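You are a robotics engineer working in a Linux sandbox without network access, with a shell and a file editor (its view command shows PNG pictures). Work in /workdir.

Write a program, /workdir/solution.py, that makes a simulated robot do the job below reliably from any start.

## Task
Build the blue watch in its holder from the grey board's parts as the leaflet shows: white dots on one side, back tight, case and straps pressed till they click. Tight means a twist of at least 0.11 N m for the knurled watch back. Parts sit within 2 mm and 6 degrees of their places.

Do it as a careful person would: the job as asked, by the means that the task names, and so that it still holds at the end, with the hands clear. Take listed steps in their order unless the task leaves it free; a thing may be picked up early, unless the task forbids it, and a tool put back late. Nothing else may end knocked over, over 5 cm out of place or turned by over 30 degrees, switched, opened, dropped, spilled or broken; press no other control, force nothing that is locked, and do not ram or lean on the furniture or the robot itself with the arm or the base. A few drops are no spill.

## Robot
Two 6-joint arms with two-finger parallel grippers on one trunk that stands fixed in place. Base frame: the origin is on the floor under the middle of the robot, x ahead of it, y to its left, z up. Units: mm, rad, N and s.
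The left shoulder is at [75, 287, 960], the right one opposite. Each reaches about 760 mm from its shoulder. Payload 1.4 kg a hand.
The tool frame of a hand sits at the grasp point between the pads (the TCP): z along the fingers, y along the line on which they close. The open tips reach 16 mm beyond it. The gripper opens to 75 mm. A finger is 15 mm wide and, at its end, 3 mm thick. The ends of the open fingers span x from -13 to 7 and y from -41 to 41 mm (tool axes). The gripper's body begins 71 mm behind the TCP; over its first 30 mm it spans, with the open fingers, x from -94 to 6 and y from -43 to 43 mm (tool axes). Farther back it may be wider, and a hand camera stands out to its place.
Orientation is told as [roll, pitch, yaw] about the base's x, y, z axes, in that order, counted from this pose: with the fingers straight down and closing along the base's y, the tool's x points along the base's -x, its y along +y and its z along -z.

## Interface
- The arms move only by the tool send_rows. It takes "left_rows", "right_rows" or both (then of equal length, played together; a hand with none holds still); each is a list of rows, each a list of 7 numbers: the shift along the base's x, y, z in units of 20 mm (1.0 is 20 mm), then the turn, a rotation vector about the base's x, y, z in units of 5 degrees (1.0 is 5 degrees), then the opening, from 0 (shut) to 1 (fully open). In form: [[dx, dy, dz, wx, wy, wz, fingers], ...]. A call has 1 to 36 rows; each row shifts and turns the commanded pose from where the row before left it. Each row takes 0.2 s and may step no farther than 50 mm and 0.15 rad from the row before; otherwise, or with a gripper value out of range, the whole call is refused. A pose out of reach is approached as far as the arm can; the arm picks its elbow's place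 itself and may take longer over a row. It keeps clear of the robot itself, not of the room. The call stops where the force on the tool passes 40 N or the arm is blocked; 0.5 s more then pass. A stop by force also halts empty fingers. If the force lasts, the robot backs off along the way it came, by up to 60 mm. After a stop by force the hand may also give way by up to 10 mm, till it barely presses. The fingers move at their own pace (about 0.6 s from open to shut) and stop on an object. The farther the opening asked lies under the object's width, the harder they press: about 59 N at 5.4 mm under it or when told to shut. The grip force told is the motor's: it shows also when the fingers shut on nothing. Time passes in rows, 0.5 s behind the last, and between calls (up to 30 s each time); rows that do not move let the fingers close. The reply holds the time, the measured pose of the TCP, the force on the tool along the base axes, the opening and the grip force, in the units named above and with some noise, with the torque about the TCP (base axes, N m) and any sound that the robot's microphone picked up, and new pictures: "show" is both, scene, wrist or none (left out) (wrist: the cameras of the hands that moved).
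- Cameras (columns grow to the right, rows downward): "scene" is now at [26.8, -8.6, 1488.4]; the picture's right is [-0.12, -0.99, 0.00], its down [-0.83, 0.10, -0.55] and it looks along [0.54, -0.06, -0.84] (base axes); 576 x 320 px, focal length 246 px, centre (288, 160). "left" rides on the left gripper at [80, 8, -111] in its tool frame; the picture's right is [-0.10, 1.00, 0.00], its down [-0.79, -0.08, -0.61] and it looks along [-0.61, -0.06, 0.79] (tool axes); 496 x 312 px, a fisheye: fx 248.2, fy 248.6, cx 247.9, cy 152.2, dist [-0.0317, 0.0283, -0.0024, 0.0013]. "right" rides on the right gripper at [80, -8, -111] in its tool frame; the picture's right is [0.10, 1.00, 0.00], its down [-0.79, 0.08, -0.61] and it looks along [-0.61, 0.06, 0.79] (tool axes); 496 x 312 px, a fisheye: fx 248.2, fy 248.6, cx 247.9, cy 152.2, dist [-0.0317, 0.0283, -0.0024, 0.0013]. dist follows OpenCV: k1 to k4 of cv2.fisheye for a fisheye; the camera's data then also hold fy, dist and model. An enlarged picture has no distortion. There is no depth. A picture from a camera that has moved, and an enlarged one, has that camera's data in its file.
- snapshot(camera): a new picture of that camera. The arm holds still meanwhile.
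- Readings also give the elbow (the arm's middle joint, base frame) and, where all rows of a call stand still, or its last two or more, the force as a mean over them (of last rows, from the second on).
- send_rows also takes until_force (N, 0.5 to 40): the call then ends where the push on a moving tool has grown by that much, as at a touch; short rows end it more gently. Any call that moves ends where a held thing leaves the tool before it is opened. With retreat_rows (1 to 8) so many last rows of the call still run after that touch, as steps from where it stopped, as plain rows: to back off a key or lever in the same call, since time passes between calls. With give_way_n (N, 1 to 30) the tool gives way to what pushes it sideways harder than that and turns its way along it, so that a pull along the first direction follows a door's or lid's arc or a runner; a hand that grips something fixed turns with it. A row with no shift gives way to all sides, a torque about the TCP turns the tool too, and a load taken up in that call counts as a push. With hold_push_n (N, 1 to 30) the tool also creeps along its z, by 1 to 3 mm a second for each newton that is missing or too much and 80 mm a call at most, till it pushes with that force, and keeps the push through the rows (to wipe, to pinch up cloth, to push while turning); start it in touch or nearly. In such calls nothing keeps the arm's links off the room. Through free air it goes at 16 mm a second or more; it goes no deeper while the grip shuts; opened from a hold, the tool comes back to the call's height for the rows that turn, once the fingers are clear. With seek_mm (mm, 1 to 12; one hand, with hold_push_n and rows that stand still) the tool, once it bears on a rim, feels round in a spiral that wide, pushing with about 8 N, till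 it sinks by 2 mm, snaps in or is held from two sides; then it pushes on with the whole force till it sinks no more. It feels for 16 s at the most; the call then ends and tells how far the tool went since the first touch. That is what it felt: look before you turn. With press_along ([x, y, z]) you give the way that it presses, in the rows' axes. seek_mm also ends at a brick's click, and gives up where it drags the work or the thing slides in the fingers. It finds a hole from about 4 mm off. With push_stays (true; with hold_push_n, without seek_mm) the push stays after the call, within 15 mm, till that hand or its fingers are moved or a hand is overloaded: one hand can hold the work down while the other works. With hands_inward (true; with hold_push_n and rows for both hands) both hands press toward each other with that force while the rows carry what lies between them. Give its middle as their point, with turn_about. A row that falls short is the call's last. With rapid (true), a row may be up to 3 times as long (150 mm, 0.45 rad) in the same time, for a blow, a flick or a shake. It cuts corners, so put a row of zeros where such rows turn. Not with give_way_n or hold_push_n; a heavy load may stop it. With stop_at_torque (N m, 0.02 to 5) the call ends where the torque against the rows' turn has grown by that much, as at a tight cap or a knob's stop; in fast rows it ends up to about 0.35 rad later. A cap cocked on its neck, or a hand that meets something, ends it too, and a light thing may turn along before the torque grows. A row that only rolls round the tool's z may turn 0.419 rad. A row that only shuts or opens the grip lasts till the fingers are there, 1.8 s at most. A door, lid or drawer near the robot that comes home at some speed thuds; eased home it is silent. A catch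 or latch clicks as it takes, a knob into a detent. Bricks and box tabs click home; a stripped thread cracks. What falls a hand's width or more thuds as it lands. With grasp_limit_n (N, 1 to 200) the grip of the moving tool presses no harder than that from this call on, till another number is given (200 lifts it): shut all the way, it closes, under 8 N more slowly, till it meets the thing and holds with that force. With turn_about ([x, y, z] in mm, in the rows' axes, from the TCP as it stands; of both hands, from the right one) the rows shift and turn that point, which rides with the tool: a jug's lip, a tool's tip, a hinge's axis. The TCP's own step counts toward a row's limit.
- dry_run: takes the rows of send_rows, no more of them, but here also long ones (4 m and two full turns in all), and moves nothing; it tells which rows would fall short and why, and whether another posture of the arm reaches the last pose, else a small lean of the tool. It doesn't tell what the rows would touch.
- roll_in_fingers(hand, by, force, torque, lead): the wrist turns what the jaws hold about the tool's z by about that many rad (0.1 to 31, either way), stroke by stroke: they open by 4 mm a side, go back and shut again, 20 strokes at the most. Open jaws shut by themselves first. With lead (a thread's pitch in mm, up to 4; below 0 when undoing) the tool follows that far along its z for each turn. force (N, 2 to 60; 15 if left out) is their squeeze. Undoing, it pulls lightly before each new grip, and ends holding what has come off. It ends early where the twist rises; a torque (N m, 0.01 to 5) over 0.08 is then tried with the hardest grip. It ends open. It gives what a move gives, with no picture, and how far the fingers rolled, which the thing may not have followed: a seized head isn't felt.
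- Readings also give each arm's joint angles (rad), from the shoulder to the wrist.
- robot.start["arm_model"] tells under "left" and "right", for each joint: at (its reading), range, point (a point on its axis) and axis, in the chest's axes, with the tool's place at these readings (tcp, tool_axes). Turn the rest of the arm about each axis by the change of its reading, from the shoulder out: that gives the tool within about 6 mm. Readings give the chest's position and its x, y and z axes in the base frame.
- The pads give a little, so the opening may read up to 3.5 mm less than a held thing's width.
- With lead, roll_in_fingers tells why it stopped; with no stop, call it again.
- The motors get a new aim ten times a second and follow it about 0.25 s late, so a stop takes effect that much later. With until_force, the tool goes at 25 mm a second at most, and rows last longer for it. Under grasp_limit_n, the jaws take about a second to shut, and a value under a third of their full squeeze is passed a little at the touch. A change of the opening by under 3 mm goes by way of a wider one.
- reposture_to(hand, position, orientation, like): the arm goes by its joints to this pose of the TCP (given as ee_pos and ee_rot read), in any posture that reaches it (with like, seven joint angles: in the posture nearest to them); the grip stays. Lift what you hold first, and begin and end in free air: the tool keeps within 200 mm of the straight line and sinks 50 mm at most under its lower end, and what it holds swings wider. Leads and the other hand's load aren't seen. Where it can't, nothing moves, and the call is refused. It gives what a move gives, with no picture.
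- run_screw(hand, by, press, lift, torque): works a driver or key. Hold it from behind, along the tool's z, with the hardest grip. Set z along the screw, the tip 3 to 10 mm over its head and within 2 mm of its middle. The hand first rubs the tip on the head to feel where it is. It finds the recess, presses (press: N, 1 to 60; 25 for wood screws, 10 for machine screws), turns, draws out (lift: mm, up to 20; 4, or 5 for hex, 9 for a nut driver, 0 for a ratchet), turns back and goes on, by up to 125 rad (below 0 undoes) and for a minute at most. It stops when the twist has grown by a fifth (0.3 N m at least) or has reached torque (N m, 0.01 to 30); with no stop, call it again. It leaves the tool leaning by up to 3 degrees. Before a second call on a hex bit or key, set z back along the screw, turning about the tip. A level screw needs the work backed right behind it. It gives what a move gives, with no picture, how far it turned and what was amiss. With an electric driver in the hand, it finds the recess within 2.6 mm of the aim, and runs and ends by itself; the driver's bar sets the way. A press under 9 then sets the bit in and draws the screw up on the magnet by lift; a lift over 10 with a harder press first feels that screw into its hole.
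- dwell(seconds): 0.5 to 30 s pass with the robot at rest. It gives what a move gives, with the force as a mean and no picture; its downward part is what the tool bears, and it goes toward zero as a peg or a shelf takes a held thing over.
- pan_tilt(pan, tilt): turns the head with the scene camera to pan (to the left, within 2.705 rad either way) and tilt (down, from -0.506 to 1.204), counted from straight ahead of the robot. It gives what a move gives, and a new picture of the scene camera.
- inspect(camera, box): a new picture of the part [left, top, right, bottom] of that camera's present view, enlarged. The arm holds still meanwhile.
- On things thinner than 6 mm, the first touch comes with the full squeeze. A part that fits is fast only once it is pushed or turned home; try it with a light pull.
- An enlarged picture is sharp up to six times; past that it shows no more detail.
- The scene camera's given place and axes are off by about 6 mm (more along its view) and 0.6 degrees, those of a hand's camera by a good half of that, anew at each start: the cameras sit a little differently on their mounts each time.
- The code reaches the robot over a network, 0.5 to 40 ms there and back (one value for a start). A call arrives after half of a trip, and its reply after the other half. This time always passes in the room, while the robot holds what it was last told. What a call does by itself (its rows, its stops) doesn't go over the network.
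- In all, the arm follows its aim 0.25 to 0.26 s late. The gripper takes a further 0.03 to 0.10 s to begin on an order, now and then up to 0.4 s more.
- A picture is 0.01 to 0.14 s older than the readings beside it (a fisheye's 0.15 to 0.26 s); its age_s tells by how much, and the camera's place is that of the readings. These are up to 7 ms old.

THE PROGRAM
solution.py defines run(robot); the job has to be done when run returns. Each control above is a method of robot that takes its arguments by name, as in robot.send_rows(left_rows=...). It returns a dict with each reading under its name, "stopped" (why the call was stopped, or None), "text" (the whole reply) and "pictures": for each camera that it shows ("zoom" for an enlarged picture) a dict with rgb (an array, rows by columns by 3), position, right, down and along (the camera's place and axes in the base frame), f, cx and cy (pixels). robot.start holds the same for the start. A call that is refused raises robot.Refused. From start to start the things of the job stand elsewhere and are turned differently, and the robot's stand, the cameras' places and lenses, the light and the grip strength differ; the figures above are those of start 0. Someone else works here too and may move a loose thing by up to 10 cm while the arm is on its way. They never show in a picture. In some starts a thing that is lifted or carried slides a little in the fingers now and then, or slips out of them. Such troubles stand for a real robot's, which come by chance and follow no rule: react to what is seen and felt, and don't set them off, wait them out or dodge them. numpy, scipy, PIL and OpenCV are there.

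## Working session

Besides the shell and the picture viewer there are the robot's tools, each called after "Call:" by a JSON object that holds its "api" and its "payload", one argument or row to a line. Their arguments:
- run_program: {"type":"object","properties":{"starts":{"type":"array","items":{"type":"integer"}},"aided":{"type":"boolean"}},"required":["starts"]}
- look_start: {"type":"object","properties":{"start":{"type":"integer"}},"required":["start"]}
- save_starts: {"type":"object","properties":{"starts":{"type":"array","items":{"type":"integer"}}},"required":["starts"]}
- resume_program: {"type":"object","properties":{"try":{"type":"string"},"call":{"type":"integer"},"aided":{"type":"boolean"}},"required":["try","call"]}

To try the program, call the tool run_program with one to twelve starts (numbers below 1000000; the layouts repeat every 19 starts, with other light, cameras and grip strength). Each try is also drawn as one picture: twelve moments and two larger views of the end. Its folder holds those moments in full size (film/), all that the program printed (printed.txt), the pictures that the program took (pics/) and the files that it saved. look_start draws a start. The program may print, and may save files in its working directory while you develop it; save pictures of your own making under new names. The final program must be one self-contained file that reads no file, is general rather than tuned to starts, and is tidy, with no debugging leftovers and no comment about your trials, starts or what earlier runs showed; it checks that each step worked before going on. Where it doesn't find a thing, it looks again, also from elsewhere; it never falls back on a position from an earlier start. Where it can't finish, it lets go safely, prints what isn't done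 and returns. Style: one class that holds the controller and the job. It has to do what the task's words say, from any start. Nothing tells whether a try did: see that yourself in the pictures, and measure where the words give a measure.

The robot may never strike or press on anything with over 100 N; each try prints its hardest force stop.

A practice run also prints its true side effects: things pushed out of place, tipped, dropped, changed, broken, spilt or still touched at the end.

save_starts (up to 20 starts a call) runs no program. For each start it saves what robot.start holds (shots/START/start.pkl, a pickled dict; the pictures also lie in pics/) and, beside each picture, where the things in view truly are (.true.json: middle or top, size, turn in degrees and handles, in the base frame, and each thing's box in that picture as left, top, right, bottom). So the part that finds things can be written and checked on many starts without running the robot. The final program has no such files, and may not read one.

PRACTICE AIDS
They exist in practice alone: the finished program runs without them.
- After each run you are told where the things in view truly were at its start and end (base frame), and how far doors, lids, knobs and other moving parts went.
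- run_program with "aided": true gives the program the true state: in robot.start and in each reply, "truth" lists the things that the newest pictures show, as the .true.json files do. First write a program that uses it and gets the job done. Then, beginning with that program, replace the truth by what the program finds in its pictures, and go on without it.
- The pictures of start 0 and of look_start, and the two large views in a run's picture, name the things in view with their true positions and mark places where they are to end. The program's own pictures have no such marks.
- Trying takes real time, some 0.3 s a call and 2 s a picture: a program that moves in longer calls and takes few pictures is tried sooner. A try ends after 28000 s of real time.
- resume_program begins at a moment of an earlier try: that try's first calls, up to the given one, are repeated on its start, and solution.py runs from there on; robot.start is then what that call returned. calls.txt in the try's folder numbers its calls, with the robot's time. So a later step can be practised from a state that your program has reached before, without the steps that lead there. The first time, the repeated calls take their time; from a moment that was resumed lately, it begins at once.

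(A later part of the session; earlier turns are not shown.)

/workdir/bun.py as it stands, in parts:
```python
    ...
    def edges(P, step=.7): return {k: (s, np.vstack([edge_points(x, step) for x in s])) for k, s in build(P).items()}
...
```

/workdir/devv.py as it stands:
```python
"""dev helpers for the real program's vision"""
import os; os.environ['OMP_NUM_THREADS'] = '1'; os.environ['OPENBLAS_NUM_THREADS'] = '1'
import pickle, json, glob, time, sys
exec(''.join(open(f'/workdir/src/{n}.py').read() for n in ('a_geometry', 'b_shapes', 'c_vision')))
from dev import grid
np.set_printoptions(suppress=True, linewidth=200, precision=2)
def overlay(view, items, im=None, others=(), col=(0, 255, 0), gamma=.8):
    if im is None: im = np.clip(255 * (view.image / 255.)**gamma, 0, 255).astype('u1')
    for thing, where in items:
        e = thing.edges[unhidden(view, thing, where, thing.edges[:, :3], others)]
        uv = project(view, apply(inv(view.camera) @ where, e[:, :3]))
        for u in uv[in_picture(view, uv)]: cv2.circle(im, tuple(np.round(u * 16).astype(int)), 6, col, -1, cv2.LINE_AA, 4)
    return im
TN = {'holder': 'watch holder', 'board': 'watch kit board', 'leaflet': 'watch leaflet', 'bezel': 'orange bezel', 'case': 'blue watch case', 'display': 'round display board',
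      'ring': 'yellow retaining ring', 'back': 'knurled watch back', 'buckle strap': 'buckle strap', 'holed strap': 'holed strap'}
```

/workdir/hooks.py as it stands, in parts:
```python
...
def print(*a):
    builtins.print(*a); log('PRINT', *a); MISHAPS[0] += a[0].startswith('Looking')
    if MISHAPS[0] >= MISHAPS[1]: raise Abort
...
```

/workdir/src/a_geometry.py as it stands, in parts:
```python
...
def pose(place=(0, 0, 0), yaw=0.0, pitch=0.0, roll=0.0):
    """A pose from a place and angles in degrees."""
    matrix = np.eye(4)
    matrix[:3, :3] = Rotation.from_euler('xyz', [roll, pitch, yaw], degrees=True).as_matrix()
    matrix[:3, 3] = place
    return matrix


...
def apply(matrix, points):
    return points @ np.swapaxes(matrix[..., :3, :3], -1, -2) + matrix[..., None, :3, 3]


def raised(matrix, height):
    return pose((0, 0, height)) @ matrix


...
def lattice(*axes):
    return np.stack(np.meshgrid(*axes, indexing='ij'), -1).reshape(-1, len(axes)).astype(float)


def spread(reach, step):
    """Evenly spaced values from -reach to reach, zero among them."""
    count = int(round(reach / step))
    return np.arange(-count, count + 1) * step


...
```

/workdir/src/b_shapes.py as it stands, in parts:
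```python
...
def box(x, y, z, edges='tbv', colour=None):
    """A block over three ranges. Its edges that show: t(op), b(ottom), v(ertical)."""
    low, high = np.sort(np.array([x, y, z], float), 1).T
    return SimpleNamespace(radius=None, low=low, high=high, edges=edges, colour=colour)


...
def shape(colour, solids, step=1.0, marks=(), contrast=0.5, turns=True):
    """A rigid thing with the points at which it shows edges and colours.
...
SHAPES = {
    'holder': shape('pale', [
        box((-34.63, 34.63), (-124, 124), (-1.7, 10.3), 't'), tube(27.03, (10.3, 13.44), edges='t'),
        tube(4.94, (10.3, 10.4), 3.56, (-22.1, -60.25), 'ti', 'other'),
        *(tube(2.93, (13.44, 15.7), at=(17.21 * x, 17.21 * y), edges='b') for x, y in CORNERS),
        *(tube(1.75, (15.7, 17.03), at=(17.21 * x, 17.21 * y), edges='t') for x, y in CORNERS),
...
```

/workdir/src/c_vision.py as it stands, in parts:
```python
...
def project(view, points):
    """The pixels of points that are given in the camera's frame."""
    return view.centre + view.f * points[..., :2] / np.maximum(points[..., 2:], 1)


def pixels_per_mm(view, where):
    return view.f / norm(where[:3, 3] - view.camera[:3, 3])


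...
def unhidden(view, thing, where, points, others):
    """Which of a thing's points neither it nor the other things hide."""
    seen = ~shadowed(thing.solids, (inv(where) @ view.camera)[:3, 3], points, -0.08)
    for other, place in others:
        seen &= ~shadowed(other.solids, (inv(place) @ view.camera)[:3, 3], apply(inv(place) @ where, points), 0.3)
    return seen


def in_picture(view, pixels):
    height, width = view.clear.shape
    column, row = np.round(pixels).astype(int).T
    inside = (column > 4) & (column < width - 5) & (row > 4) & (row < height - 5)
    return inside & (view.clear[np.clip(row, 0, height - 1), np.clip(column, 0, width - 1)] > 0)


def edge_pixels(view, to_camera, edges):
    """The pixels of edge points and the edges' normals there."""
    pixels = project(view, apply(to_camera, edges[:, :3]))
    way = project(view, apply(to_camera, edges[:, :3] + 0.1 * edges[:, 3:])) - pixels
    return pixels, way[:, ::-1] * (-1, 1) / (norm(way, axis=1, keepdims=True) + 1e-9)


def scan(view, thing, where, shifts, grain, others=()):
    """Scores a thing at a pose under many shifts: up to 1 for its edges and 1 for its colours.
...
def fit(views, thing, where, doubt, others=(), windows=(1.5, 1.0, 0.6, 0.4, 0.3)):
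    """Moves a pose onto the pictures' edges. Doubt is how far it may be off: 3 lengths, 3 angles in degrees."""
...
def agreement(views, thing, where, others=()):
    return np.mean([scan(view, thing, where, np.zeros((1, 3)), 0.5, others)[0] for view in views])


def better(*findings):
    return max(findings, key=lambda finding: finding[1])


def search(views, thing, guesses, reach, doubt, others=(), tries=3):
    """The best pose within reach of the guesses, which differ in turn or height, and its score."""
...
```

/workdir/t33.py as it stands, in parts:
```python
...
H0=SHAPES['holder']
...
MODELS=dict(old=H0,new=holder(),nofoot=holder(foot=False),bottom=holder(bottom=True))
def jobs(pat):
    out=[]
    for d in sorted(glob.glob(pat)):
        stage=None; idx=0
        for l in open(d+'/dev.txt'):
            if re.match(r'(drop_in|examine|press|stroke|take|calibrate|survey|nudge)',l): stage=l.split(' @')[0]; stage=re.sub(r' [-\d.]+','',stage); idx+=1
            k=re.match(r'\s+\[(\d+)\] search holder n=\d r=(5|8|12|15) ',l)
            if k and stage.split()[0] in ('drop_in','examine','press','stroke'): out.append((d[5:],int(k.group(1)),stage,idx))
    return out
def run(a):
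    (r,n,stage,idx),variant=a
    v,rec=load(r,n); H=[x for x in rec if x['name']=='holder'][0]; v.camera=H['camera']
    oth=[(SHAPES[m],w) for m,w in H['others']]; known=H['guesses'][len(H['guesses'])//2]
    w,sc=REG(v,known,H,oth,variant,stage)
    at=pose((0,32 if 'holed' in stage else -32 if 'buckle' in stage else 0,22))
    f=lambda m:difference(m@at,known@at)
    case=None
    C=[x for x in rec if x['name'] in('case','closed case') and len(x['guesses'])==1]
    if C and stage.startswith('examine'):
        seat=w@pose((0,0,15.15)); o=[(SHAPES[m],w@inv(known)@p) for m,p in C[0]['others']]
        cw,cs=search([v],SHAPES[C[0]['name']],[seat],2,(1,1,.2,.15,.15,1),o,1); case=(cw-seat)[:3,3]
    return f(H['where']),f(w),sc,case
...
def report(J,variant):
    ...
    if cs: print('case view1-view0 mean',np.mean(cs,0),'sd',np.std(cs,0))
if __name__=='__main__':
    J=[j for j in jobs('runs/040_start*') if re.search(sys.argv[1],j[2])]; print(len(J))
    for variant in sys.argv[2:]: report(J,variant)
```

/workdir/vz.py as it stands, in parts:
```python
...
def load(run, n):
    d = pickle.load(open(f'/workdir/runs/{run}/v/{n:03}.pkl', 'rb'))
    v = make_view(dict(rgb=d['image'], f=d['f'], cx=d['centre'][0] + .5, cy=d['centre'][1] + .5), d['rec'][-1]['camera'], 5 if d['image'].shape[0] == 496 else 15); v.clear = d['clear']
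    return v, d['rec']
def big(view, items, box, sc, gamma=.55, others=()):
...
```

```bash
cd /workdir && cat > t34.py <<'E'
exec(open('t33.py').read().split("if __name__")[0])
def nearest_edges(view, pixels, normals, window, tinted):
    steps = np.arange(-window - 2.0, window + 3)
    profile = 0
    for aside in (-1.5, 0, 1.5):
        at = (pixels + aside * normals[:, ::-1] * (1, -1))[:, None] + steps[:, None] * normals[:, None]
        profile += cv2.remap(view.smooth, at.astype(np.float32), None, cv2.INTER_LINEAR, borderMode=cv2.BORDER_REPLICATE)
    profile[tinted] *= GAIN / (profile[tinted].mean(2, keepdims=True) + 30)
    slope = norm(profile[:, 2:] - profile[:, :-2], axis=2) / 3
    before, peak, after, steps = slope[:, :-2], slope[:, 1:-1], slope[:, 2:], steps[2:-2]
    weight = ((peak >= before) & (peak > after) & (peak > 4)) * peak / (peak + 15)
    best = np.arange(len(pixels)), (weight * np.exp(-0.5 * (steps / (0.8 * window)) ** 2)).argmax(1)
    fraction = 0.5 * (before - after)[best] / np.minimum((before - 2 * peak + after)[best], -1e-6)
    return steps[best[1]] + np.clip(fraction, -0.5, 0.5), weight[best]
GAIN=450
def edge_misses(view, where, edges, window):
    to_camera, window = inv(view.camera) @ where, max(2, int(window * pixels_per_mm(view, where)))
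    pixels, normals = edge_pixels(view, to_camera, edges)
    seen = in_picture(view, pixels)
    if seen.sum() < 15:
        return np.zeros((0, 9))
    points, pixels, normals = edges[seen, :3], pixels[seen], normals[seen]
    slopes = np.stack([((project(view, apply(to_camera, points + step)) - pixels) * normals).sum(1) * 100
                       for step in np.eye(3) / 100], 1)
    miss, strength = nearest_edges(view, pixels, normals, window, norm(edges[seen,3:],axis=1)<.99)
    return np.c_[slopes, np.cross(points, slopes), miss, strength, np.full(len(miss), max(0.35 * window, 0.7))]
def tinted(w=35,z=9.3):
    s=[box((-w,w),(-124.5,124.5),(-1.7,z),'t'),box((-34,34),(-124,124),(z,10.3),'')]+H0.solids[1:]
    h=shape('pale',s,1.5); h.paints=H0.paints; h.edges[abs(h.edges[:,2]-z)<1e-6,3:]*=.9; return h
MODELS['tint']=tinted()
if __name__=='__main__':
    J=[j for j in jobs('runs/040_start*') if re.search(sys.argv[1],j[2])]; print(len(J))
    for variant in sys.argv[2:]: report(J,variant)
E
time python3 t34.py 'strap|examine ring' tint
python3 - <<'E'
import pickle,numpy as np
np.set_printoptions(suppress=True,precision=1,linewidth=200)
J,R=pickle.load(open('/tmp/t33_tint.pkl','rb'))
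import collections
o=collections.defaultdict(list)
for j,r in zip(J,R):
    if 'strap' in j[2]: o[j[0],j[2]].append(r[1][:3]-r[0][:3])
for k,v in o.items():
    if k[0][9:] in('17','18','9','12'): print(k,' '.join(f'{a[1]:.1f}/{a[2]:.1f}' for a in v[:10]))
E
```

```text
271
== tint
drop_in buckle strap   n= 38 mean [-0.1  -0.21  0.09] sd [0.36 0.4  0.64 0.33 0.47 0.15] |z|>1.3: 4 score 1.33 1.74
drop_in holed strap    n= 95 mean [-0.02  0.02  0.05] sd [0.26 1.45 0.57 0.27 0.29 0.14] |z|>1.3: 5 score 1.51 1.84
examine buckle strap   n= 10 mean [-1.37 -1.85  0.28] sd [1.35 1.06 1.98 0.49 0.84 0.14] |z|>1.3: 4 score 2.04 2.23
examine holed strap    n= 14 mean [-2.09 -0.34  1.46] sd [1.1  1.11 1.84 0.74 1.12 0.38] |z|>1.3: 7 score 1.95 2.18
examine ring           n= 14 mean [-1.97  0.23  1.61] sd [1.16 1.14 1.35 0.5  0.27 0.26] |z|>1.3: 3 score 2.02 2.24
press buckle strap     n= 10 mean [ 0.65 -0.24  0.14] sd [0.99 0.54 0.7  0.3  0.33 0.08] |z|>1.3: 1 score 1.64 1.89
press holed strap      n=  8 mean [ 0.07 -0.42  0.03] sd [0.24 0.34 0.44 0.51 0.06 0.09] |z|>1.3: 0 score 1.57 1.77
case view1-view0 mean [ 0.33 -0.35  0.01] sd [0.48 0.82 0.11]
('040_start12', 'drop_in buckle strap') -0.1/-0.2 -0.0/-0.1 -0.0/-0.1
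('040_start12', 'examine buckle strap') -0.0/0.1 0.3/0.9
('040_start12', 'press buckle strap') -0.1/-0.1 -0.1/-0.1
('040_start12', 'drop_in holed strap') -0.4/-0.5 -0.2/-0.4 -0.2/-0.3 -0.2/-0.4 -0.2/-0.3 -0.2/-0.3
('040_start12', 'examine holed strap') -1.3/-0.7 -0.1/1.4
('040_start12', 'press holed strap') -0.1/0.3 -0.1/-0.4
('040_start17', 'drop_in buckle strap') -0.0/-0.8 0.2/-1.2 -0.0/-0.6 0.1/-0.6 -0.0/-0.5 -0.0/-0.5
('040_start17', 'examine buckle strap') 0.2/-0.5 -0.2/-0.5
('040_start17', 'press buckle strap') -0.0/-0.6 0.0/-0.6
('040_start17', 'drop_in holed strap') -0.3/-0.6 3.3/-0.5 -0.3/-0.6 0.2/1.5 0.3/1.6 0.6/1.7 -0.3/-0.5 -0.3/-0.5 -0.4/-0.7 -0.2/-0.5
('040_start17', 'examine holed strap') -2.0/-6.7 -0.4/-0.6 -1.6/-3.1 -0.3/-0.6 -1.1/-2.2 -0.3/-0.6 -1.6/-3.5 -0.3/-0.6 -3.4/-5.0 -0.4/-0.7
('040_start17', 'press holed strap') -0.3/-0.5 -0.2/-0.6
('040_start18', 'drop_in buckle strap') -0.0/-0.7 -0.0/-0.6 -0.0/-0.6 -0.0/-0.6 -0.0/-0.6
('040_start18', 'examine buckle strap') -0.2/1.8 -0.3/-0.5
('040_start18', 'press buckle strap') -0.0/-0.6 -0.0/-0.5
('040_start18', 'drop_in holed strap') -2.0/-0.7 0.2/1.6 -0.2/-0.6 -0.2/-0.6 -0.2/-0.5 -0.3/-0.5 -0.2/-0.5 -0.2/-0.5
('040_start18', 'examine holed strap') -2.6/-4.2 -0.0/1.4
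('040_start18', 'press holed strap') 0.0/1.0 -0.1/0.8
('040_start9', 'drop_in buckle strap') -0.2/-0.4 -0.1/-0.2 -0.1/-0.2 -0.1/-0.2
('040_start9', 'examine buckle strap') -0.0/0.5 -0.4/-0.6
('040_start9', 'press buckle strap') -0.1/-0.5 -0.1/-0.4
('040_start9', 'drop_in holed strap') -0.5/-0.6 -0.2/-0.5 -0.2/-0.5 -1.6/-0.7 -0.4/-0.9 -0.3/-0.4 -0.3/-0.4 -0.3/-0.4 -0.2/-0.4 -0.3/-0.4
('040_start9', 'examine holed strap') -0.6/-2.0 -0.4/-0.7
real	1m27.899s
user	2m48.321s
sys	0m4.215s
```

```bash
cd /workdir && python3 - <<'E'
from vz import *
ims=[]
for run,n in (('040_start17',89),('040_start17',101),('040_start18',86)):
    v,rec=load(run,n); H=[r for r in rec if r['name']=='holder'][0]; hw=v.camera@inv(H['camera'])@H['where']
    oth=[(SHAPES[r['name']],r['where']) for r in rec if r['name']=='holed strap'][:1]
    ims.append(big(v,[(SHAPES['holder'],hw)],[95,150,395,260],5,others=oth,gamma=.7))
cv2.imwrite('/tmp/m.png',np.vstack(ims)[:,:,::-1])
E
```

```text
(no output)
```

View /tmp/m.png

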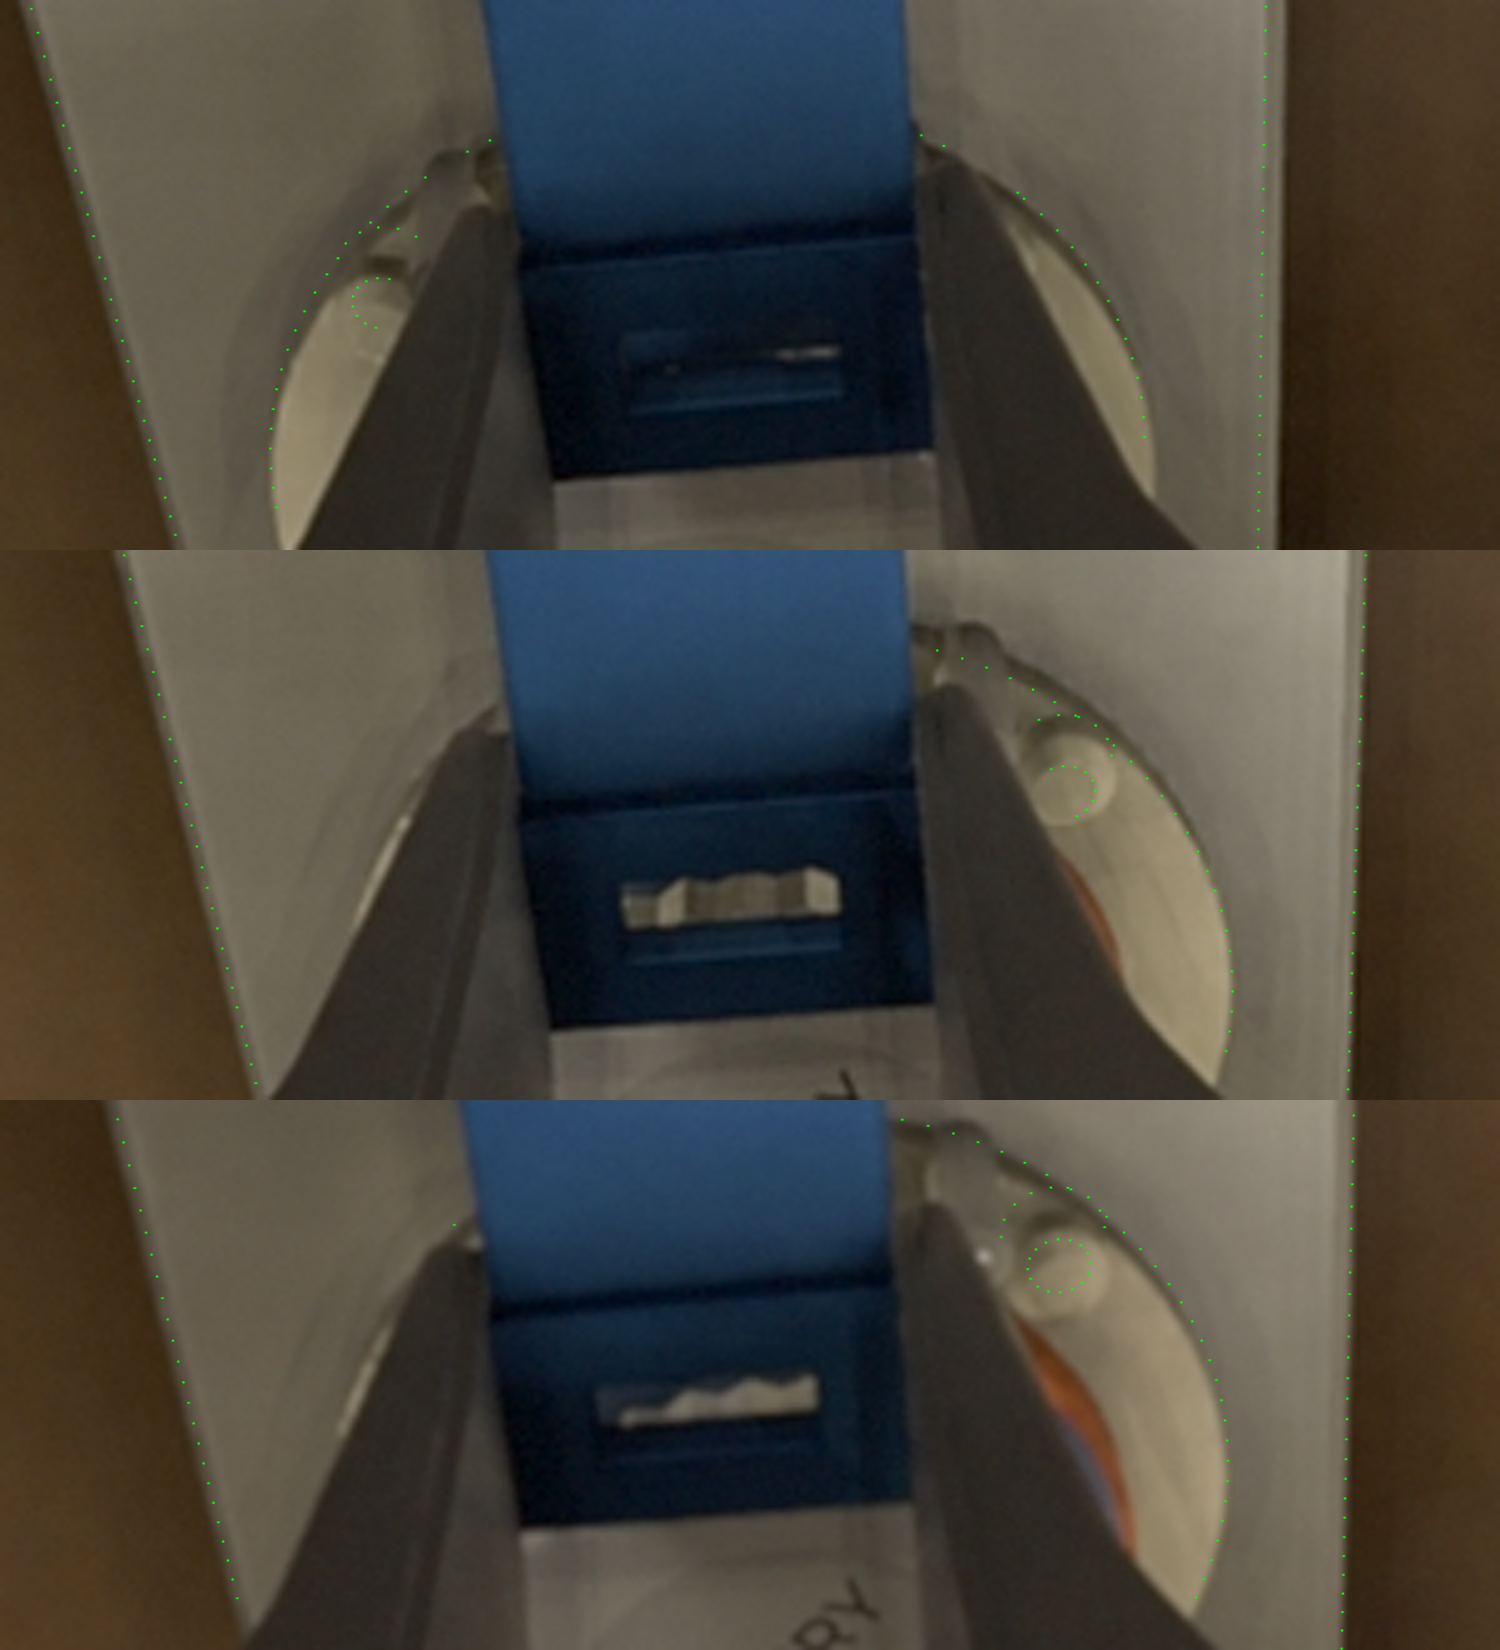

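```bash
cd /workdir && cat > t35.py <<'E'
from vz import *
import re, multiprocessing as mp
SEATS={'closed case':pose((0,0,15.15)),'buckle strap':pose((0,-32.07,21.15))}
def outline(view, things, frame, reach=1e9):
    rows=[]
    for thing, where in things:
        e=thing.edges[unhidden(view, thing, where, thing.edges[:, :3], [o for o in things if o[0] is not thing])]
        m=inv(frame)@where; e=np.c_[apply(m,e[:,:3]), e[:,3:]@m[:3,:3].T]
        rows.append(e if thing is things[0][0] else e[abs(e[:,1])<reach])
    return SimpleNamespace(solids=[],edges=np.vstack(rows),paints=[],size=things[0][0].size)
def close(v,thing,known,reach,oth,variant):
    shifts=lattice(spread(reach,.4),spread(reach,.4),[0])
    w=pose(shifts[scan(v,thing,known,shifts,.5,oth).argmax()])@known
    if variant=='narrow': w=fit([v],thing,w,(2,2,.4,.4,.4,.5),oth,(.6,.4,.3))
    if variant=='tight': w=fit([v],thing,w,(2,2,.1,.15,.15,.5),oth)
    if variant=='both': w=fit([v],thing,w,(2,2,.15,.2,.2,.5),oth,(.6,.4,.3))
    return w,agreement([v],thing,w,oth)
def run(a):
    d,variant=a; out=[]; stage=''; D=np.eye(4); shift=np.zeros(3); line=''; sh=[]
    L=open(d+'/dev.txt').read().split('\n')
    for i,l in enumerate(L):
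        if re.match(r'(drop_in|examine|press|stroke|take|calibrate|survey|nudge)',l):
            stage=l.split(' @')[0]; stage=re.sub(r' [-\d.]+','',stage)
            if stage.startswith(('drop_in','press')) and 'strap' in stage: line+='\n'+d[14:]+' '+stage+': '
        if l.startswith('PRINT'): break
        if l.startswith('  RESULT') and 'strap' in stage: line+=' => '+re.sub(' +',' ',l[9:].split('true')[0])
        k=re.match(r'\s+\[(\d+)\] search holder n=\d r=(5|8|12|15) ',l)
        if not k or not ('strap' in stage or stage=='examine back'): continue
        v,rec=load(d[5:],int(k.group(1))); H=[x for x in rec if x['name']=='holder'][0]; known=H['guesses'][len(H['guesses'])//2]
        if stage.startswith('examine'):
            D=np.eye(4); C=[x for x in rec if x['name'] in('case','closed case') and len(x['guesses'])==1][0]
            sh.append((inv(known)@C['where'])[:3,3]*(1,1,0)); shift=np.mean(sh[-2:],0); continue
        old=known@inv(H['where'])@H['camera']
        v.camera=D@H['camera']
        things=[(SHAPES['holder'],known),(SHAPES['closed case'],known@pose(shift)@SEATS['closed case'])]
        if 'holed' in stage: things.append((SHAPES['buckle strap'],known@pose(shift)@SEATS['buckle strap']))
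        name=stage.split(' ',1)[1]
        oth=[(SHAPES[m],(D if stage.startswith('drop') else np.eye(4))@w) for m,w in H['others'] if m==name]
        w,sc=close(v,outline(v,things,known,48),known,H['reach'],oth,variant)
        new=known@inv(w)@v.camera; D=new@inv(old)
        seat=known@pose(shift+(0,32.07*(1 if 'holed' in stage else -1),21.15))
        jump=(w@inv(known)@seat-seat)[:3,3]
        if stage.startswith('drop'):
            S=[x for x in rec if x['name']==name][-1]; miss=(D@S['where']-seat)[:3,3]
            last=f' [miss {miss[0]:.1f} {miss[1]:.1f} {miss[2]:.1f}]' if any(x.startswith('  release') for x in L[i+1:i+6]) else ''
        else: last=''
        line+=f' {jump[1]:.1f}/{jump[2]:.1f}({sc:.2f})'*(len(line.split('\n')[-1])<110)+last
    return line
if __name__=='__main__':
    for variant in sys.argv[1:]:
        with mp.Pool() as p: print('==',variant,''.join(p.map(run,[(d,variant) for d in sorted(glob.glob('runs/040_start*'))])))
E
time python3 t35.py narrow | grep -v "press holed" | cut -c1-220
```

```text
== narrow 
11 drop_in buckle strap:  1.7/0.3(0.79) 0.1/0.7(0.78) -0.1/-0.2(0.79) 0.0/-0.1(0.79) -0.3/0.1(0.79) [miss -0.9 -0.3 5.9] => True [ 0.1 0.6 1.8 0.6 -0.1 -1.9] 
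11 press buckle strap:  1.6/-1.6(0.77) -1.9/1.0(0.73)
11 drop_in holed strap:  3.8/-0.4(0.74) -0.8/-0.4(0.72) 0.0/-0.1(0.71) [miss -0.1 -2.0 5.0] => False [-0.2 -1.8 2.6 -0.7 -0.3 0.4] 
11 drop_in holed strap:  -0.1/-0.1(0.73) -0.9/-0.1(0.71) 0.0/0.1(0.72) [miss -0.0 1.4 8.6] => True [-0.1 0.1 1.8 -0.3 0.1 1.1] 
12 drop_in buckle strap:  -1.0/-0.3(0.81) -0.4/-0.5(0.75) 0.2/0.6(0.72) [miss -0.3 0.0 6.5] => True [-0. 0.5 1.7 0.3 -0.5 0.6] 
12 press buckle strap:  0.8/-0.0(0.77) -0.1/0.2(0.77)
12 drop_in holed strap:  1.6/-0.0(0.80) 0.3/-0.1(0.81) -0.5/0.3(0.80) -0.3/-0.1(0.79) 0.9/-0.2(0.78) -0.6/-0.0(0.79) [miss 0.2 0.1 7.9] => True [-0. -0.1 1.6 -1.4 -0.4 1.3] 
13 drop_in buckle strap:  2.0/0.8(0.79) -0.3/-0.2(0.80) -0.4/0.5(0.80) 0.1/0.3(0.79) [miss -0.9 -0.5 5.5] => True [-0.2 0.2 1.3 0.6 0.1 -1.9] 
13 press buckle strap:  1.7/0.8(0.80) -0.2/0.3(0.79)
13 drop_in holed strap:  3.9/-0.0(0.64) 0.7/-0.1(0.55) -0.6/-0.0(0.59) -0.7/-0.0(0.59) -0.6/-0.1(0.60) -0.9/-0.1(0.66) [miss 0.4 -1.8 5.7] => True [-0.2 -0.1 1.8 -0.9 0.2 -0.2] 
16 drop_in buckle strap:  0.4/-0.9(0.79) -0.4/0.2(0.75) -0.4/0.2(0.76) 0.3/-0.4(0.75) -0.6/-0.1(0.76) -0.0/0.3(0.75) [miss -0.5 -0.2 8.2] => True [-0.2 0.7 1.7 0.8 -0. -0.5] 
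16 press buckle strap:  -1.2/-0.5(0.82) 0.1/0.0(0.82)
17 drop_in buckle strap:  1.4/0.2(0.78) -0.4/0.1(0.77) -0.3/0.0(0.77) -0.0/-0.1(0.78) -0.9/0.3(0.72) -0.0/-0.2(0.73) [miss -0.1 -0.9 4.2] => True [-0.3 0.1 1.4 0.6 -0.1 0.7] 
17 press buckle strap:  1.3/0.6(0.77) 0.1/0.1(0.79)
17 drop_in holed strap:  1.1/-0.1(0.71) -1.4/-0.8(0.74) -0.9/-0.2(0.76) -0.4/-0.0(0.76) -0.1/-0.2(0.76) -0.3/0.1(0.74) [miss -0.2 -2.1 5.5] => False [-1.7 -3.7 4.3 -3.4 -0.9 -0.7] 
17 drop_in holed strap:  2.3/0.4(0.74) -1.1/-0.4(0.76) -0.5/0.1(0.71) -0.2/-0.1(0.69) 0.4/0.2(0.72) 0.5/0.0(0.72) [miss 0.3 -1.5 7.5] => False [-0.1 -2.4 4.4 -2.4 -1.1 0.8] 
17 drop_in holed strap:  2.1/0.0(0.76) -1.8/-0.1(0.75) 0.0/0.2(0.71) [miss 0.3 0.3 7.1] => False [-0.2 -0.4 3.4 -1.5 -0.6 -2. ] 
17 drop_in holed strap:  1.0/0.1(0.69) 0.4/-0.1(0.72) -1.4/0.2(0.71) 0.5/-0.1(0.74) -0.7/-0.1(0.71) 0.5/-0.0(0.73) [miss 0.4 -1.3 8.8] => False [ 0.7 -2.1 4.4 -3. -1. -0.1] 
17 drop_in holed strap:  1.4/-0.0(0.70) -1.8/-0.1(0.75) -0.0/0.1(0.74) [miss 0.2 0.5 6.5] => True [-0.4 -0.1 1.8 -0.4 -0.3 0.1] 
18 drop_in buckle strap:  1.6/0.5(0.77) 0.0/-0.3(0.76) -0.5/-0.1(0.75) -0.5/0.4(0.76) -0.2/-0.1(0.75) [miss -1.1 -1.0 4.9] => True [-0.3 0.6 1. -0. -0.3 -1.7] 
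18 press buckle strap:  0.0/0.5(0.79) -0.1/0.1(0.79)
18 drop_in holed strap:  3.0/-0.5(0.74) -1.2/0.3(0.73) 0.7/-0.4(0.72) 0.0/-0.0(0.71) -0.4/0.1(0.71) 0.5/-0.1(0.71) [miss 1.2 0.3 7.1] => True [ 0.7 1.1 1. -0.5 0.2 -1.2] 
3 drop_in buckle strap:  1.7/0.7(0.77) 0.1/-0.5(0.77) -0.1/0.5(0.79) [miss -0.9 -0.4 5.0] => True [-0.4 -0.2 1.2 0.7 -0. 0.2] 
3 press buckle strap:  -0.1/0.9(0.79) -0.2/0.6(0.79)
6 drop_in buckle strap:  1.7/0.1(0.77) -0.3/-0.4(0.79) -0.2/0.1(0.79) [miss -0.4 -0.5 4.9] => True [ 0.1 0.7 1.4 0.5 -0.2 0.2] 
6 press buckle strap:  -0.3/0.4(0.77) -0.5/0.5(0.76)
6 drop_in holed strap:  4.7/-0.2(0.63) -1.0/-1.0(0.67) [miss 0.2 -1.9 5.6] => True [ 0.1 -0.2 1.6 -0.7 -0.3 0.8] 
7 drop_in buckle strap:  1.9/0.4(0.77) 0.2/0.5(0.75) 0.0/-0.3(0.76) -0.9/0.0(0.75) 0.1/0.2(0.76) -0.3/-0.1(0.78) [miss -0.8 -0.7 5.0] => True [-0.1 0.2 1.4 0.7 -0.1 -1.7] 
7 press buckle strap:  -0.2/1.0(0.80) 0.2/0.5(0.79)
9 drop_in buckle strap:  1.0/-0.5(0.81) -1.1/0.3(0.79) 0.7/-0.2(0.78) -0.3/0.1(0.78) [miss -0.0 0.2 7.5] => True [-0.1 0.3 1.5 0.8 -0.1 -1. ] 
9 press buckle strap:  -0.2/1.0(0.79) 0.5/-0.1(0.80)
9 drop_in holed strap:  3.3/-0.0(0.64) -1.5/-0.6(0.61) -0.7/-0.4(0.74) [miss 0.3 0.2 6.1] => False [-0.6 -0.5 2.9 -1. -0.3 -0.6] 
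9 drop_in holed strap:  1.2/-0.5(0.75)
real	0m23.005s
user	0m24.590s
sys	0m2.712s
```

```bash
cd /workdir && cat > t36.py <<'E'
src=open('t35.py').read().split("if __name__")[0]
src=src.replace("        new=known@inv(w)@v.camera","        if stage=='drop_in holed strap' and len(IM)<2: IM.append(big(v,[(outline(v,things,known,48),w)],[90,130,400,440],1.6,others=oth))\n        new=known@inv(w)@v.camera")
exec(src)
rows=[]
for s in sys.argv[1:]:
    IM=[]; run((f'runs/040_start{s}','narrow')); rows.append(np.vstack(IM))
cv2.imwrite('/tmp/m.png',np.hstack(rows)[:,:,::-1])
E
python3 t36.py 13 6 9
```

```text
(no output)
```

View /tmp/m.png

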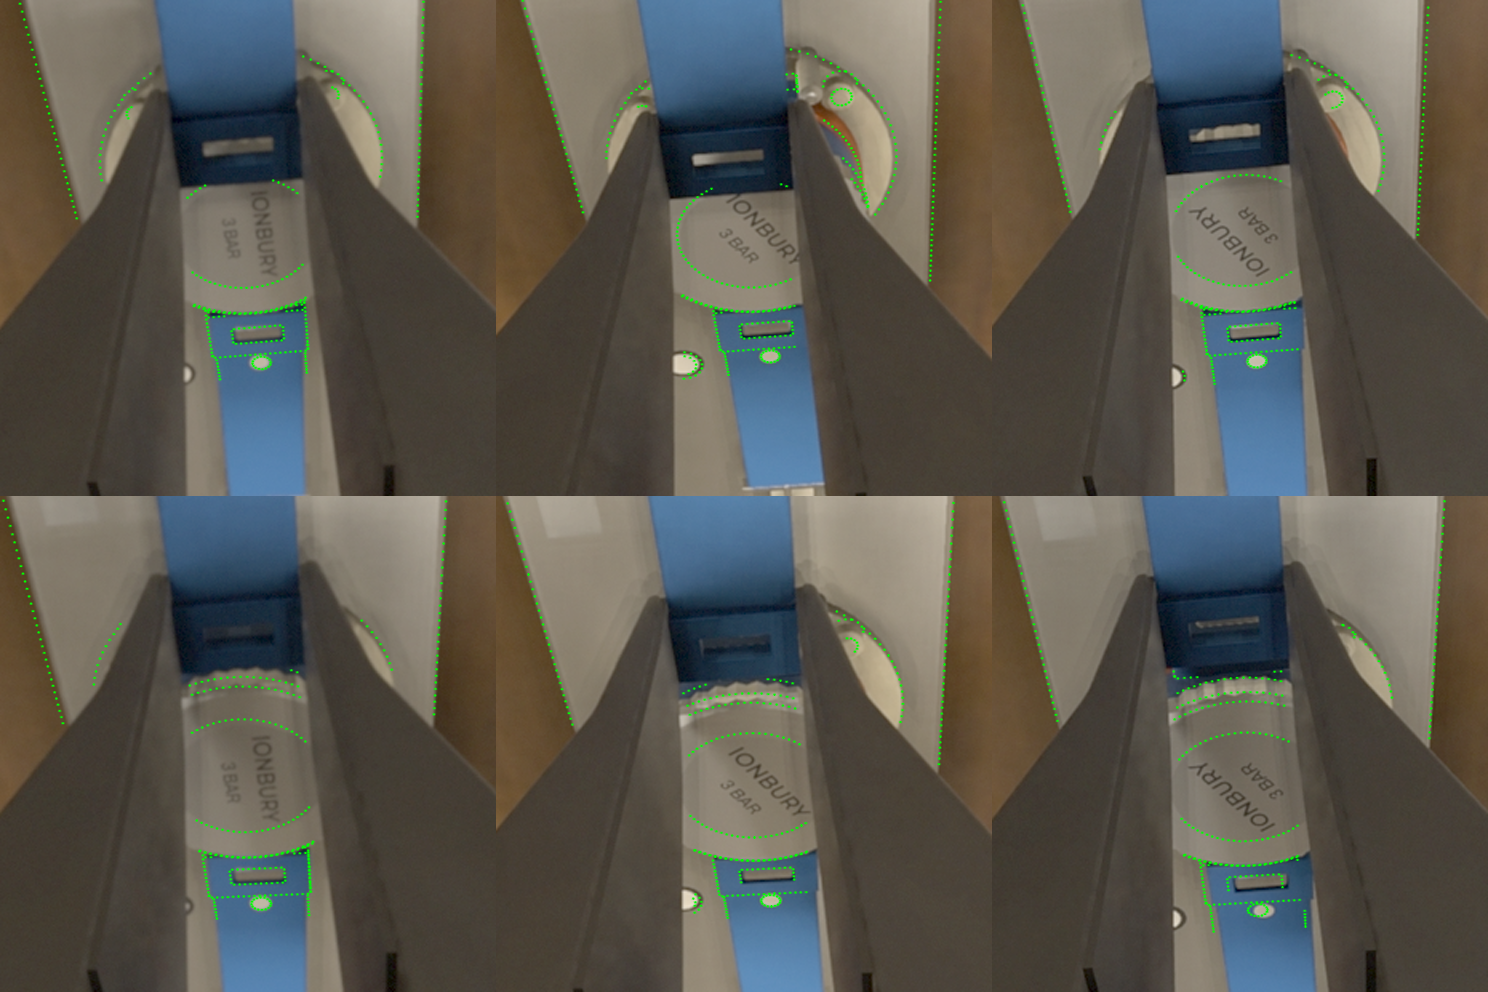

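```bash
cd /workdir && python3 - <<'E'
s=open('t35.py').read()
s=s.replace("def close(v,thing,known,reach,oth,variant):\n","""def close(v,thing,known,reach,oth,variant):
    if variant.startswith('multi'):
        shifts=lattice(spread(min(reach,8),.4),spread(min(reach,8),.4),[0]); F=[]
        for z in spread(3,1):
            g=raised(known,z); w=pose(shifts[scan(v,thing,g,shifts,.5,oth).argmax()])@g
            w=fit([v],thing,w,(2,2,1,.5,.5,.5),oth,(.8,.5,.3)); F.append((w,agreement([v],thing,w,oth)))
        return better(*F)
""")
open('t35.py','w').write(s)
E
time python3 t35.py multi | grep -v "press holed" | cut -c1-220
```

```text
== multi 
11 drop_in buckle strap:  1.7/0.4(0.79) 0.2/1.5(0.78) -0.2/-1.2(0.79) 0.1/-0.1(0.79) -0.2/0.2(0.79) [miss -0.9 -0.3 5.9] => True [ 0.1 0.6 1.8 0.6 -0.1 -1.9] 
11 press buckle strap:  1.5/-1.9(0.79) -1.6/2.5(0.75)
11 drop_in holed strap:  3.2/-2.0(0.75) -0.6/-0.1(0.73) 0.1/0.0(0.72) [miss -0.1 -1.8 5.1] => False [-0.2 -1.8 2.6 -0.7 -0.3 0.4] 
11 drop_in holed strap:  -0.5/-0.2(0.74) -0.5/0.1(0.72) -0.0/0.0(0.72) [miss -0.0 1.5 8.7] => True [-0.1 0.1 1.8 -0.3 0.1 1.1] 
12 drop_in buckle strap:  -1.1/-0.4(0.81) -0.4/-0.4(0.75) -0.2/0.5(0.73) [miss -0.2 0.4 6.7] => True [-0. 0.5 1.7 0.3 -0.5 0.6] 
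12 press buckle strap:  0.5/-0.3(0.77) 0.3/0.5(0.76)
12 drop_in holed strap:  1.5/-0.2(0.80) -0.7/-1.0(0.81) -0.3/0.4(0.80) -0.6/-0.2(0.81) 0.7/-0.3(0.79) -0.5/0.0(0.80) [miss 0.1 1.2 8.8] => True [-0. -0.1 1.6 -1.4 -0.4 1.3] 
13 drop_in buckle strap:  2.1/1.1(0.79) -0.4/-0.7(0.80) -0.3/0.7(0.79) 0.0/0.1(0.79) [miss -0.9 -0.5 5.7] => True [-0.2 0.2 1.3 0.6 0.1 -1.9] 
13 press buckle strap:  1.7/1.0(0.80) -0.2/0.1(0.79)
13 drop_in holed strap:  1.5/-2.2(0.77) 0.2/-0.2(0.73) -0.9/-0.2(0.72) -0.5/0.2(0.72) -0.2/0.1(0.71) -0.3/0.5(0.71) [miss 0.4 1.2 7.7] => True [-0.2 -0.1 1.8 -0.9 0.2 -0.2] 
16 drop_in buckle strap:  0.2/-1.0(0.79) -0.3/0.3(0.75) -0.5/0.1(0.76) 0.4/-0.4(0.75) -0.6/-0.1(0.76) 0.0/0.3(0.75) [miss -0.5 -0.2 8.2] => True [-0.2 0.7 1.7 0.8 -0. -0.5] 
16 press buckle strap:  -1.3/-0.7(0.82) 0.1/0.1(0.82)
17 drop_in buckle strap:  1.4/0.2(0.78) -0.3/0.3(0.77) -0.4/-0.3(0.77) 0.0/0.2(0.78) -0.9/0.4(0.73) 0.0/-0.3(0.73) [miss -0.2 -1.0 4.2] => True [-0.3 0.1 1.4 0.6 -0.1 0.7] 
17 press buckle strap:  1.4/0.8(0.78) -0.1/-0.3(0.79)
17 drop_in holed strap:  -0.0/-0.8(0.72) -0.5/0.0(0.75) -0.7/0.1(0.76) -0.5/-0.1(0.76) -0.2/-0.2(0.76) -0.2/0.2(0.74) [miss -0.2 -1.9 5.6] => False [-1.7 -3.7 4.3 -3.4 -0.9 -0.7] 
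17 drop_in holed strap:  2.3/0.5(0.74) -1.3/-0.6(0.76) -0.5/0.2(0.71) -0.2/-0.1(0.73) 0.4/0.1(0.73) -0.9/-1.8(0.74) [miss 0.4 -0.1 9.6] => False [-0.1 -2.4 4.4 -2.4 -1.1 0.8] 
17 drop_in holed strap:  2.0/-0.1(0.77) -1.6/0.1(0.76) -0.0/0.1(0.72) [miss 0.2 0.3 7.1] => False [-0.2 -0.4 3.4 -1.5 -0.6 -2. ] 
17 drop_in holed strap:  0.9/-0.0(0.69) 0.5/-0.0(0.73) -1.3/0.3(0.71) 0.4/-0.2(0.74) -0.8/-0.1(0.72) 0.5/-0.0(0.73) [miss 0.4 -1.1 8.9] => False [ 0.7 -2.1 4.4 -3. -1. -0.1] 
17 drop_in holed strap:  1.2/-0.1(0.70) -1.7/-0.1(0.75) 0.0/0.1(0.74) [miss 0.2 0.6 6.5] => True [-0.4 -0.1 1.8 -0.4 -0.3 0.1] 
18 drop_in buckle strap:  1.6/1.0(0.78) -0.1/-0.9(0.77) -0.5/-0.2(0.76) -0.4/0.6(0.76) -0.2/-0.2(0.75) [miss -1.1 -1.0 5.0] => True [-0.3 0.6 1. -0. -0.3 -1.7] 
18 press buckle strap:  0.1/0.5(0.79) -0.1/-0.0(0.79)
18 drop_in holed strap:  2.7/-0.8(0.77) -0.6/0.8(0.74) 0.3/-0.7(0.72) 0.3/0.2(0.71) -0.6/0.0(0.71) 0.4/-0.1(0.72) [miss 1.2 0.4 7.2] => True [ 0.7 1.1 1. -0.5 0.2 -1.2] 
3 drop_in buckle strap:  1.9/1.1(0.78) 0.1/-0.6(0.78) -0.2/0.3(0.79) [miss -0.9 -0.5 5.0] => True [-0.4 -0.2 1.2 0.7 -0. 0.2] 
3 press buckle strap:  0.0/1.1(0.80) -0.2/0.4(0.80)
6 drop_in buckle strap:  1.6/-0.3(0.78) -0.3/-0.3(0.79) -0.2/0.2(0.79) [miss -0.4 -0.5 5.0] => True [ 0.1 0.7 1.4 0.5 -0.2 0.2] 
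6 press buckle strap:  -0.3/0.4(0.77) -0.5/0.5(0.76)
6 drop_in holed strap:  1.9/-2.6(0.79) -0.1/0.6(0.77) [miss 0.1 0.1 6.3] => True [ 0.1 -0.2 1.6 -0.7 -0.3 0.8] 
7 drop_in buckle strap:  1.9/0.5(0.77) 0.2/0.4(0.75) 0.0/-0.4(0.76) -0.9/0.1(0.76) 0.1/0.2(0.76) -0.3/-0.2(0.78) [miss -0.8 -0.7 5.0] => True [-0.1 0.2 1.4 0.7 -0.1 -1.7] 
7 press buckle strap:  -0.0/1.3(0.80) 0.1/0.3(0.79)
9 drop_in buckle strap:  1.0/-0.5(0.81) -1.1/0.3(0.79) 0.6/-0.3(0.78) -0.2/0.1(0.78) [miss -0.0 0.3 7.6] => True [-0.1 0.3 1.5 0.8 -0.1 -1. ] 
9 press buckle strap:  -0.0/1.3(0.80) 0.5/-0.3(0.81)
9 drop_in holed strap:  0.9/-2.6(0.81) -0.1/0.8(0.74) -1.8/-1.9(0.75) [miss 0.5 2.1 8.3] => False [-0.6 -0.5 2.9 -1. -0.3 -0.6] 
9 drop_in holed strap:  0.7/-0.9(0.76)
real	0m42.487s
user	1m11.407s
sys	0m2.569s
```

```bash
cd /workdir && python3 - <<'E'
s=open('t35.py').read()
s=s.replace("    if variant.startswith('multi'):","    if variant=='hybrid' and reach<8: variant='both'\n    if variant.startswith('multi') or variant=='hybrid':")
open('t35.py','w').write(s)
E
time python3 t35.py hybrid | grep -v "press" | cut -c1-220
```

```text
== hybrid 
11 drop_in buckle strap:  1.7/0.4(0.79) -0.1/0.1(0.76) 0.0/0.1(0.79) 0.1/0.0(0.79) -0.3/0.1(0.79) [miss -0.9 -0.2 6.0] => True [ 0.1 0.6 1.8 0.6 -0.1 -1.9] 
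11 drop_in holed strap:  3.2/-2.0(0.75) -0.4/-0.0(0.72) 0.1/-0.0(0.71) [miss -0.1 -2.0 5.0] => False [-0.2 -1.8 2.6 -0.7 -0.3 0.4] 
11 drop_in holed strap:  -0.5/-0.2(0.74) -0.7/-0.0(0.72) 0.1/0.1(0.73) [miss 0.0 1.6 8.8] => True [-0.1 0.1 1.8 -0.3 0.1 1.1] 
12 drop_in buckle strap:  -1.1/-0.4(0.81) -0.2/-0.3(0.75) 0.0/0.4(0.72) [miss -0.3 0.1 6.6] => True [-0. 0.5 1.7 0.3 -0.5 0.6] 
12 drop_in holed strap:  1.5/-0.2(0.80) 0.4/-0.0(0.80) -0.7/0.2(0.79) -0.2/0.0(0.79) 1.0/-0.1(0.77) -0.6/-0.0(0.80) [miss 0.0 0.0 7.8] => True [-0. -0.1 1.6 -1.4 -0.4 1.3] 
13 drop_in buckle strap:  2.1/1.1(0.79) -0.3/-0.3(0.79) -0.5/0.1(0.80) 0.0/0.2(0.80) [miss -0.9 -0.4 5.7] => True [-0.2 0.2 1.3 0.6 0.1 -1.9] 
13 drop_in holed strap:  1.5/-2.2(0.77) 0.4/-0.1(0.72) -0.8/-0.1(0.71) -0.7/-0.0(0.72) -0.6/-0.1(0.71) -0.4/0.2(0.72) [miss 0.5 0.6 7.4] => True [-0.2 -0.1 1.8 -0.9 0.2 -0.2] 
16 drop_in buckle strap:  0.2/-1.0(0.79) -0.4/0.2(0.75) -0.4/0.2(0.76) 0.5/-0.2(0.75) -0.6/-0.1(0.76) -0.1/0.1(0.75) [miss -0.5 -0.1 8.2] => True [-0.2 0.7 1.7 0.8 -0. -0.5] 
17 drop_in buckle strap:  1.4/0.2(0.78) -0.4/0.1(0.77) -0.3/0.1(0.77) -0.1/0.0(0.78) -0.9/0.1(0.71) -0.0/-0.0(0.73) [miss -0.1 -0.8 4.3] => True [-0.3 0.1 1.4 0.6 -0.1 0.7] 
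17 drop_in holed strap:  -0.0/-0.8(0.72) -0.6/-0.0(0.73) -0.7/-0.0(0.74) -0.4/-0.0(0.76) -0.1/-0.1(0.75) -0.3/0.1(0.72) [miss -0.2 -1.9 5.6] => False [-1.7 -3.7 4.3 -3.4 -0.9 -0.7] 
17 drop_in holed strap:  2.3/0.5(0.74) -0.8/-0.0(0.75) -0.7/-0.1(0.67) -0.1/-0.1(0.61) 0.3/0.0(0.68) 0.5/0.0(0.67) [miss 0.6 -1.6 7.4] => False [-0.1 -2.4 4.4 -2.4 -1.1 0.8] 
17 drop_in holed strap:  2.0/-0.1(0.77) -1.7/0.0(0.75) -0.1/0.1(0.71) [miss 0.3 0.4 7.3] => False [-0.2 -0.4 3.4 -1.5 -0.6 -2. ] 
17 drop_in holed strap:  0.9/-0.0(0.69) 0.5/0.0(0.72) -1.5/0.1(0.71) 0.6/0.0(0.74) -0.7/-0.0(0.71) 0.5/-0.0(0.73) [miss 0.5 -1.4 8.7] => False [ 0.7 -2.1 4.4 -3. -1. -0.1] 
17 drop_in holed strap:  1.2/-0.1(0.70) -1.7/-0.0(0.75) -0.1/0.0(0.74) [miss 0.3 0.6 6.5] => True [-0.4 -0.1 1.8 -0.4 -0.3 0.1] 
18 drop_in buckle strap:  1.6/1.0(0.78) 0.0/-0.2(0.76) -0.5/-0.2(0.75) -0.6/0.0(0.76) -0.1/-0.0(0.75) [miss -1.1 -1.0 4.9] => True [-0.3 0.6 1. -0. -0.3 -1.7] 
18 drop_in holed strap:  2.7/-0.8(0.77) -1.4/0.2(0.69) 0.8/-0.1(0.72) 0.1/0.0(0.72) -0.6/0.0(0.71) 0.6/0.0(0.73) [miss 0.9 0.7 7.4] => True [ 0.7 1.1 1. -0.5 0.2 -1.2] 
3 drop_in buckle strap:  1.9/1.1(0.78) 0.1/-0.4(0.78) -0.3/0.1(0.79) [miss -0.9 -0.4 5.0] => True [-0.4 -0.2 1.2 0.7 -0. 0.2] 
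6 drop_in buckle strap:  1.6/-0.3(0.78) -0.3/-0.1(0.79) -0.2/0.0(0.79) [miss -0.4 -0.5 4.9] => True [ 0.1 0.7 1.4 0.5 -0.2 0.2] 
6 drop_in holed strap:  1.9/-2.6(0.79) -0.5/0.1(0.77) [miss 0.1 0.6 6.7] => True [ 0.1 -0.2 1.6 -0.7 -0.3 0.8] 
7 drop_in buckle strap:  1.9/0.5(0.77) 0.2/0.2(0.74) 0.1/-0.0(0.76) -0.8/-0.0(0.75) 0.1/0.1(0.76) -0.3/-0.0(0.78) [miss -0.8 -0.7 5.1] => True [-0.1 0.2 1.4 0.7 -0.1 -1.7] 
9 drop_in buckle strap:  1.0/-0.5(0.81) -1.2/0.2(0.79) 0.8/-0.1(0.78) -0.3/0.0(0.78) [miss -0.0 0.2 7.6] => True [-0.1 0.3 1.5 0.8 -0.1 -1. ] 
9 drop_in holed strap:  0.9/-2.6(0.81) -0.9/0.0(0.73) -0.2/0.0(0.74) [miss 0.4 1.3 7.2] => False [-0.6 -0.5 2.9 -1. -0.3 -0.6] 
9 drop_in holed strap:  0.7/-0.9(0.76)
real	0m25.355s
user	0m44.413s
sys	0m2.477s
```

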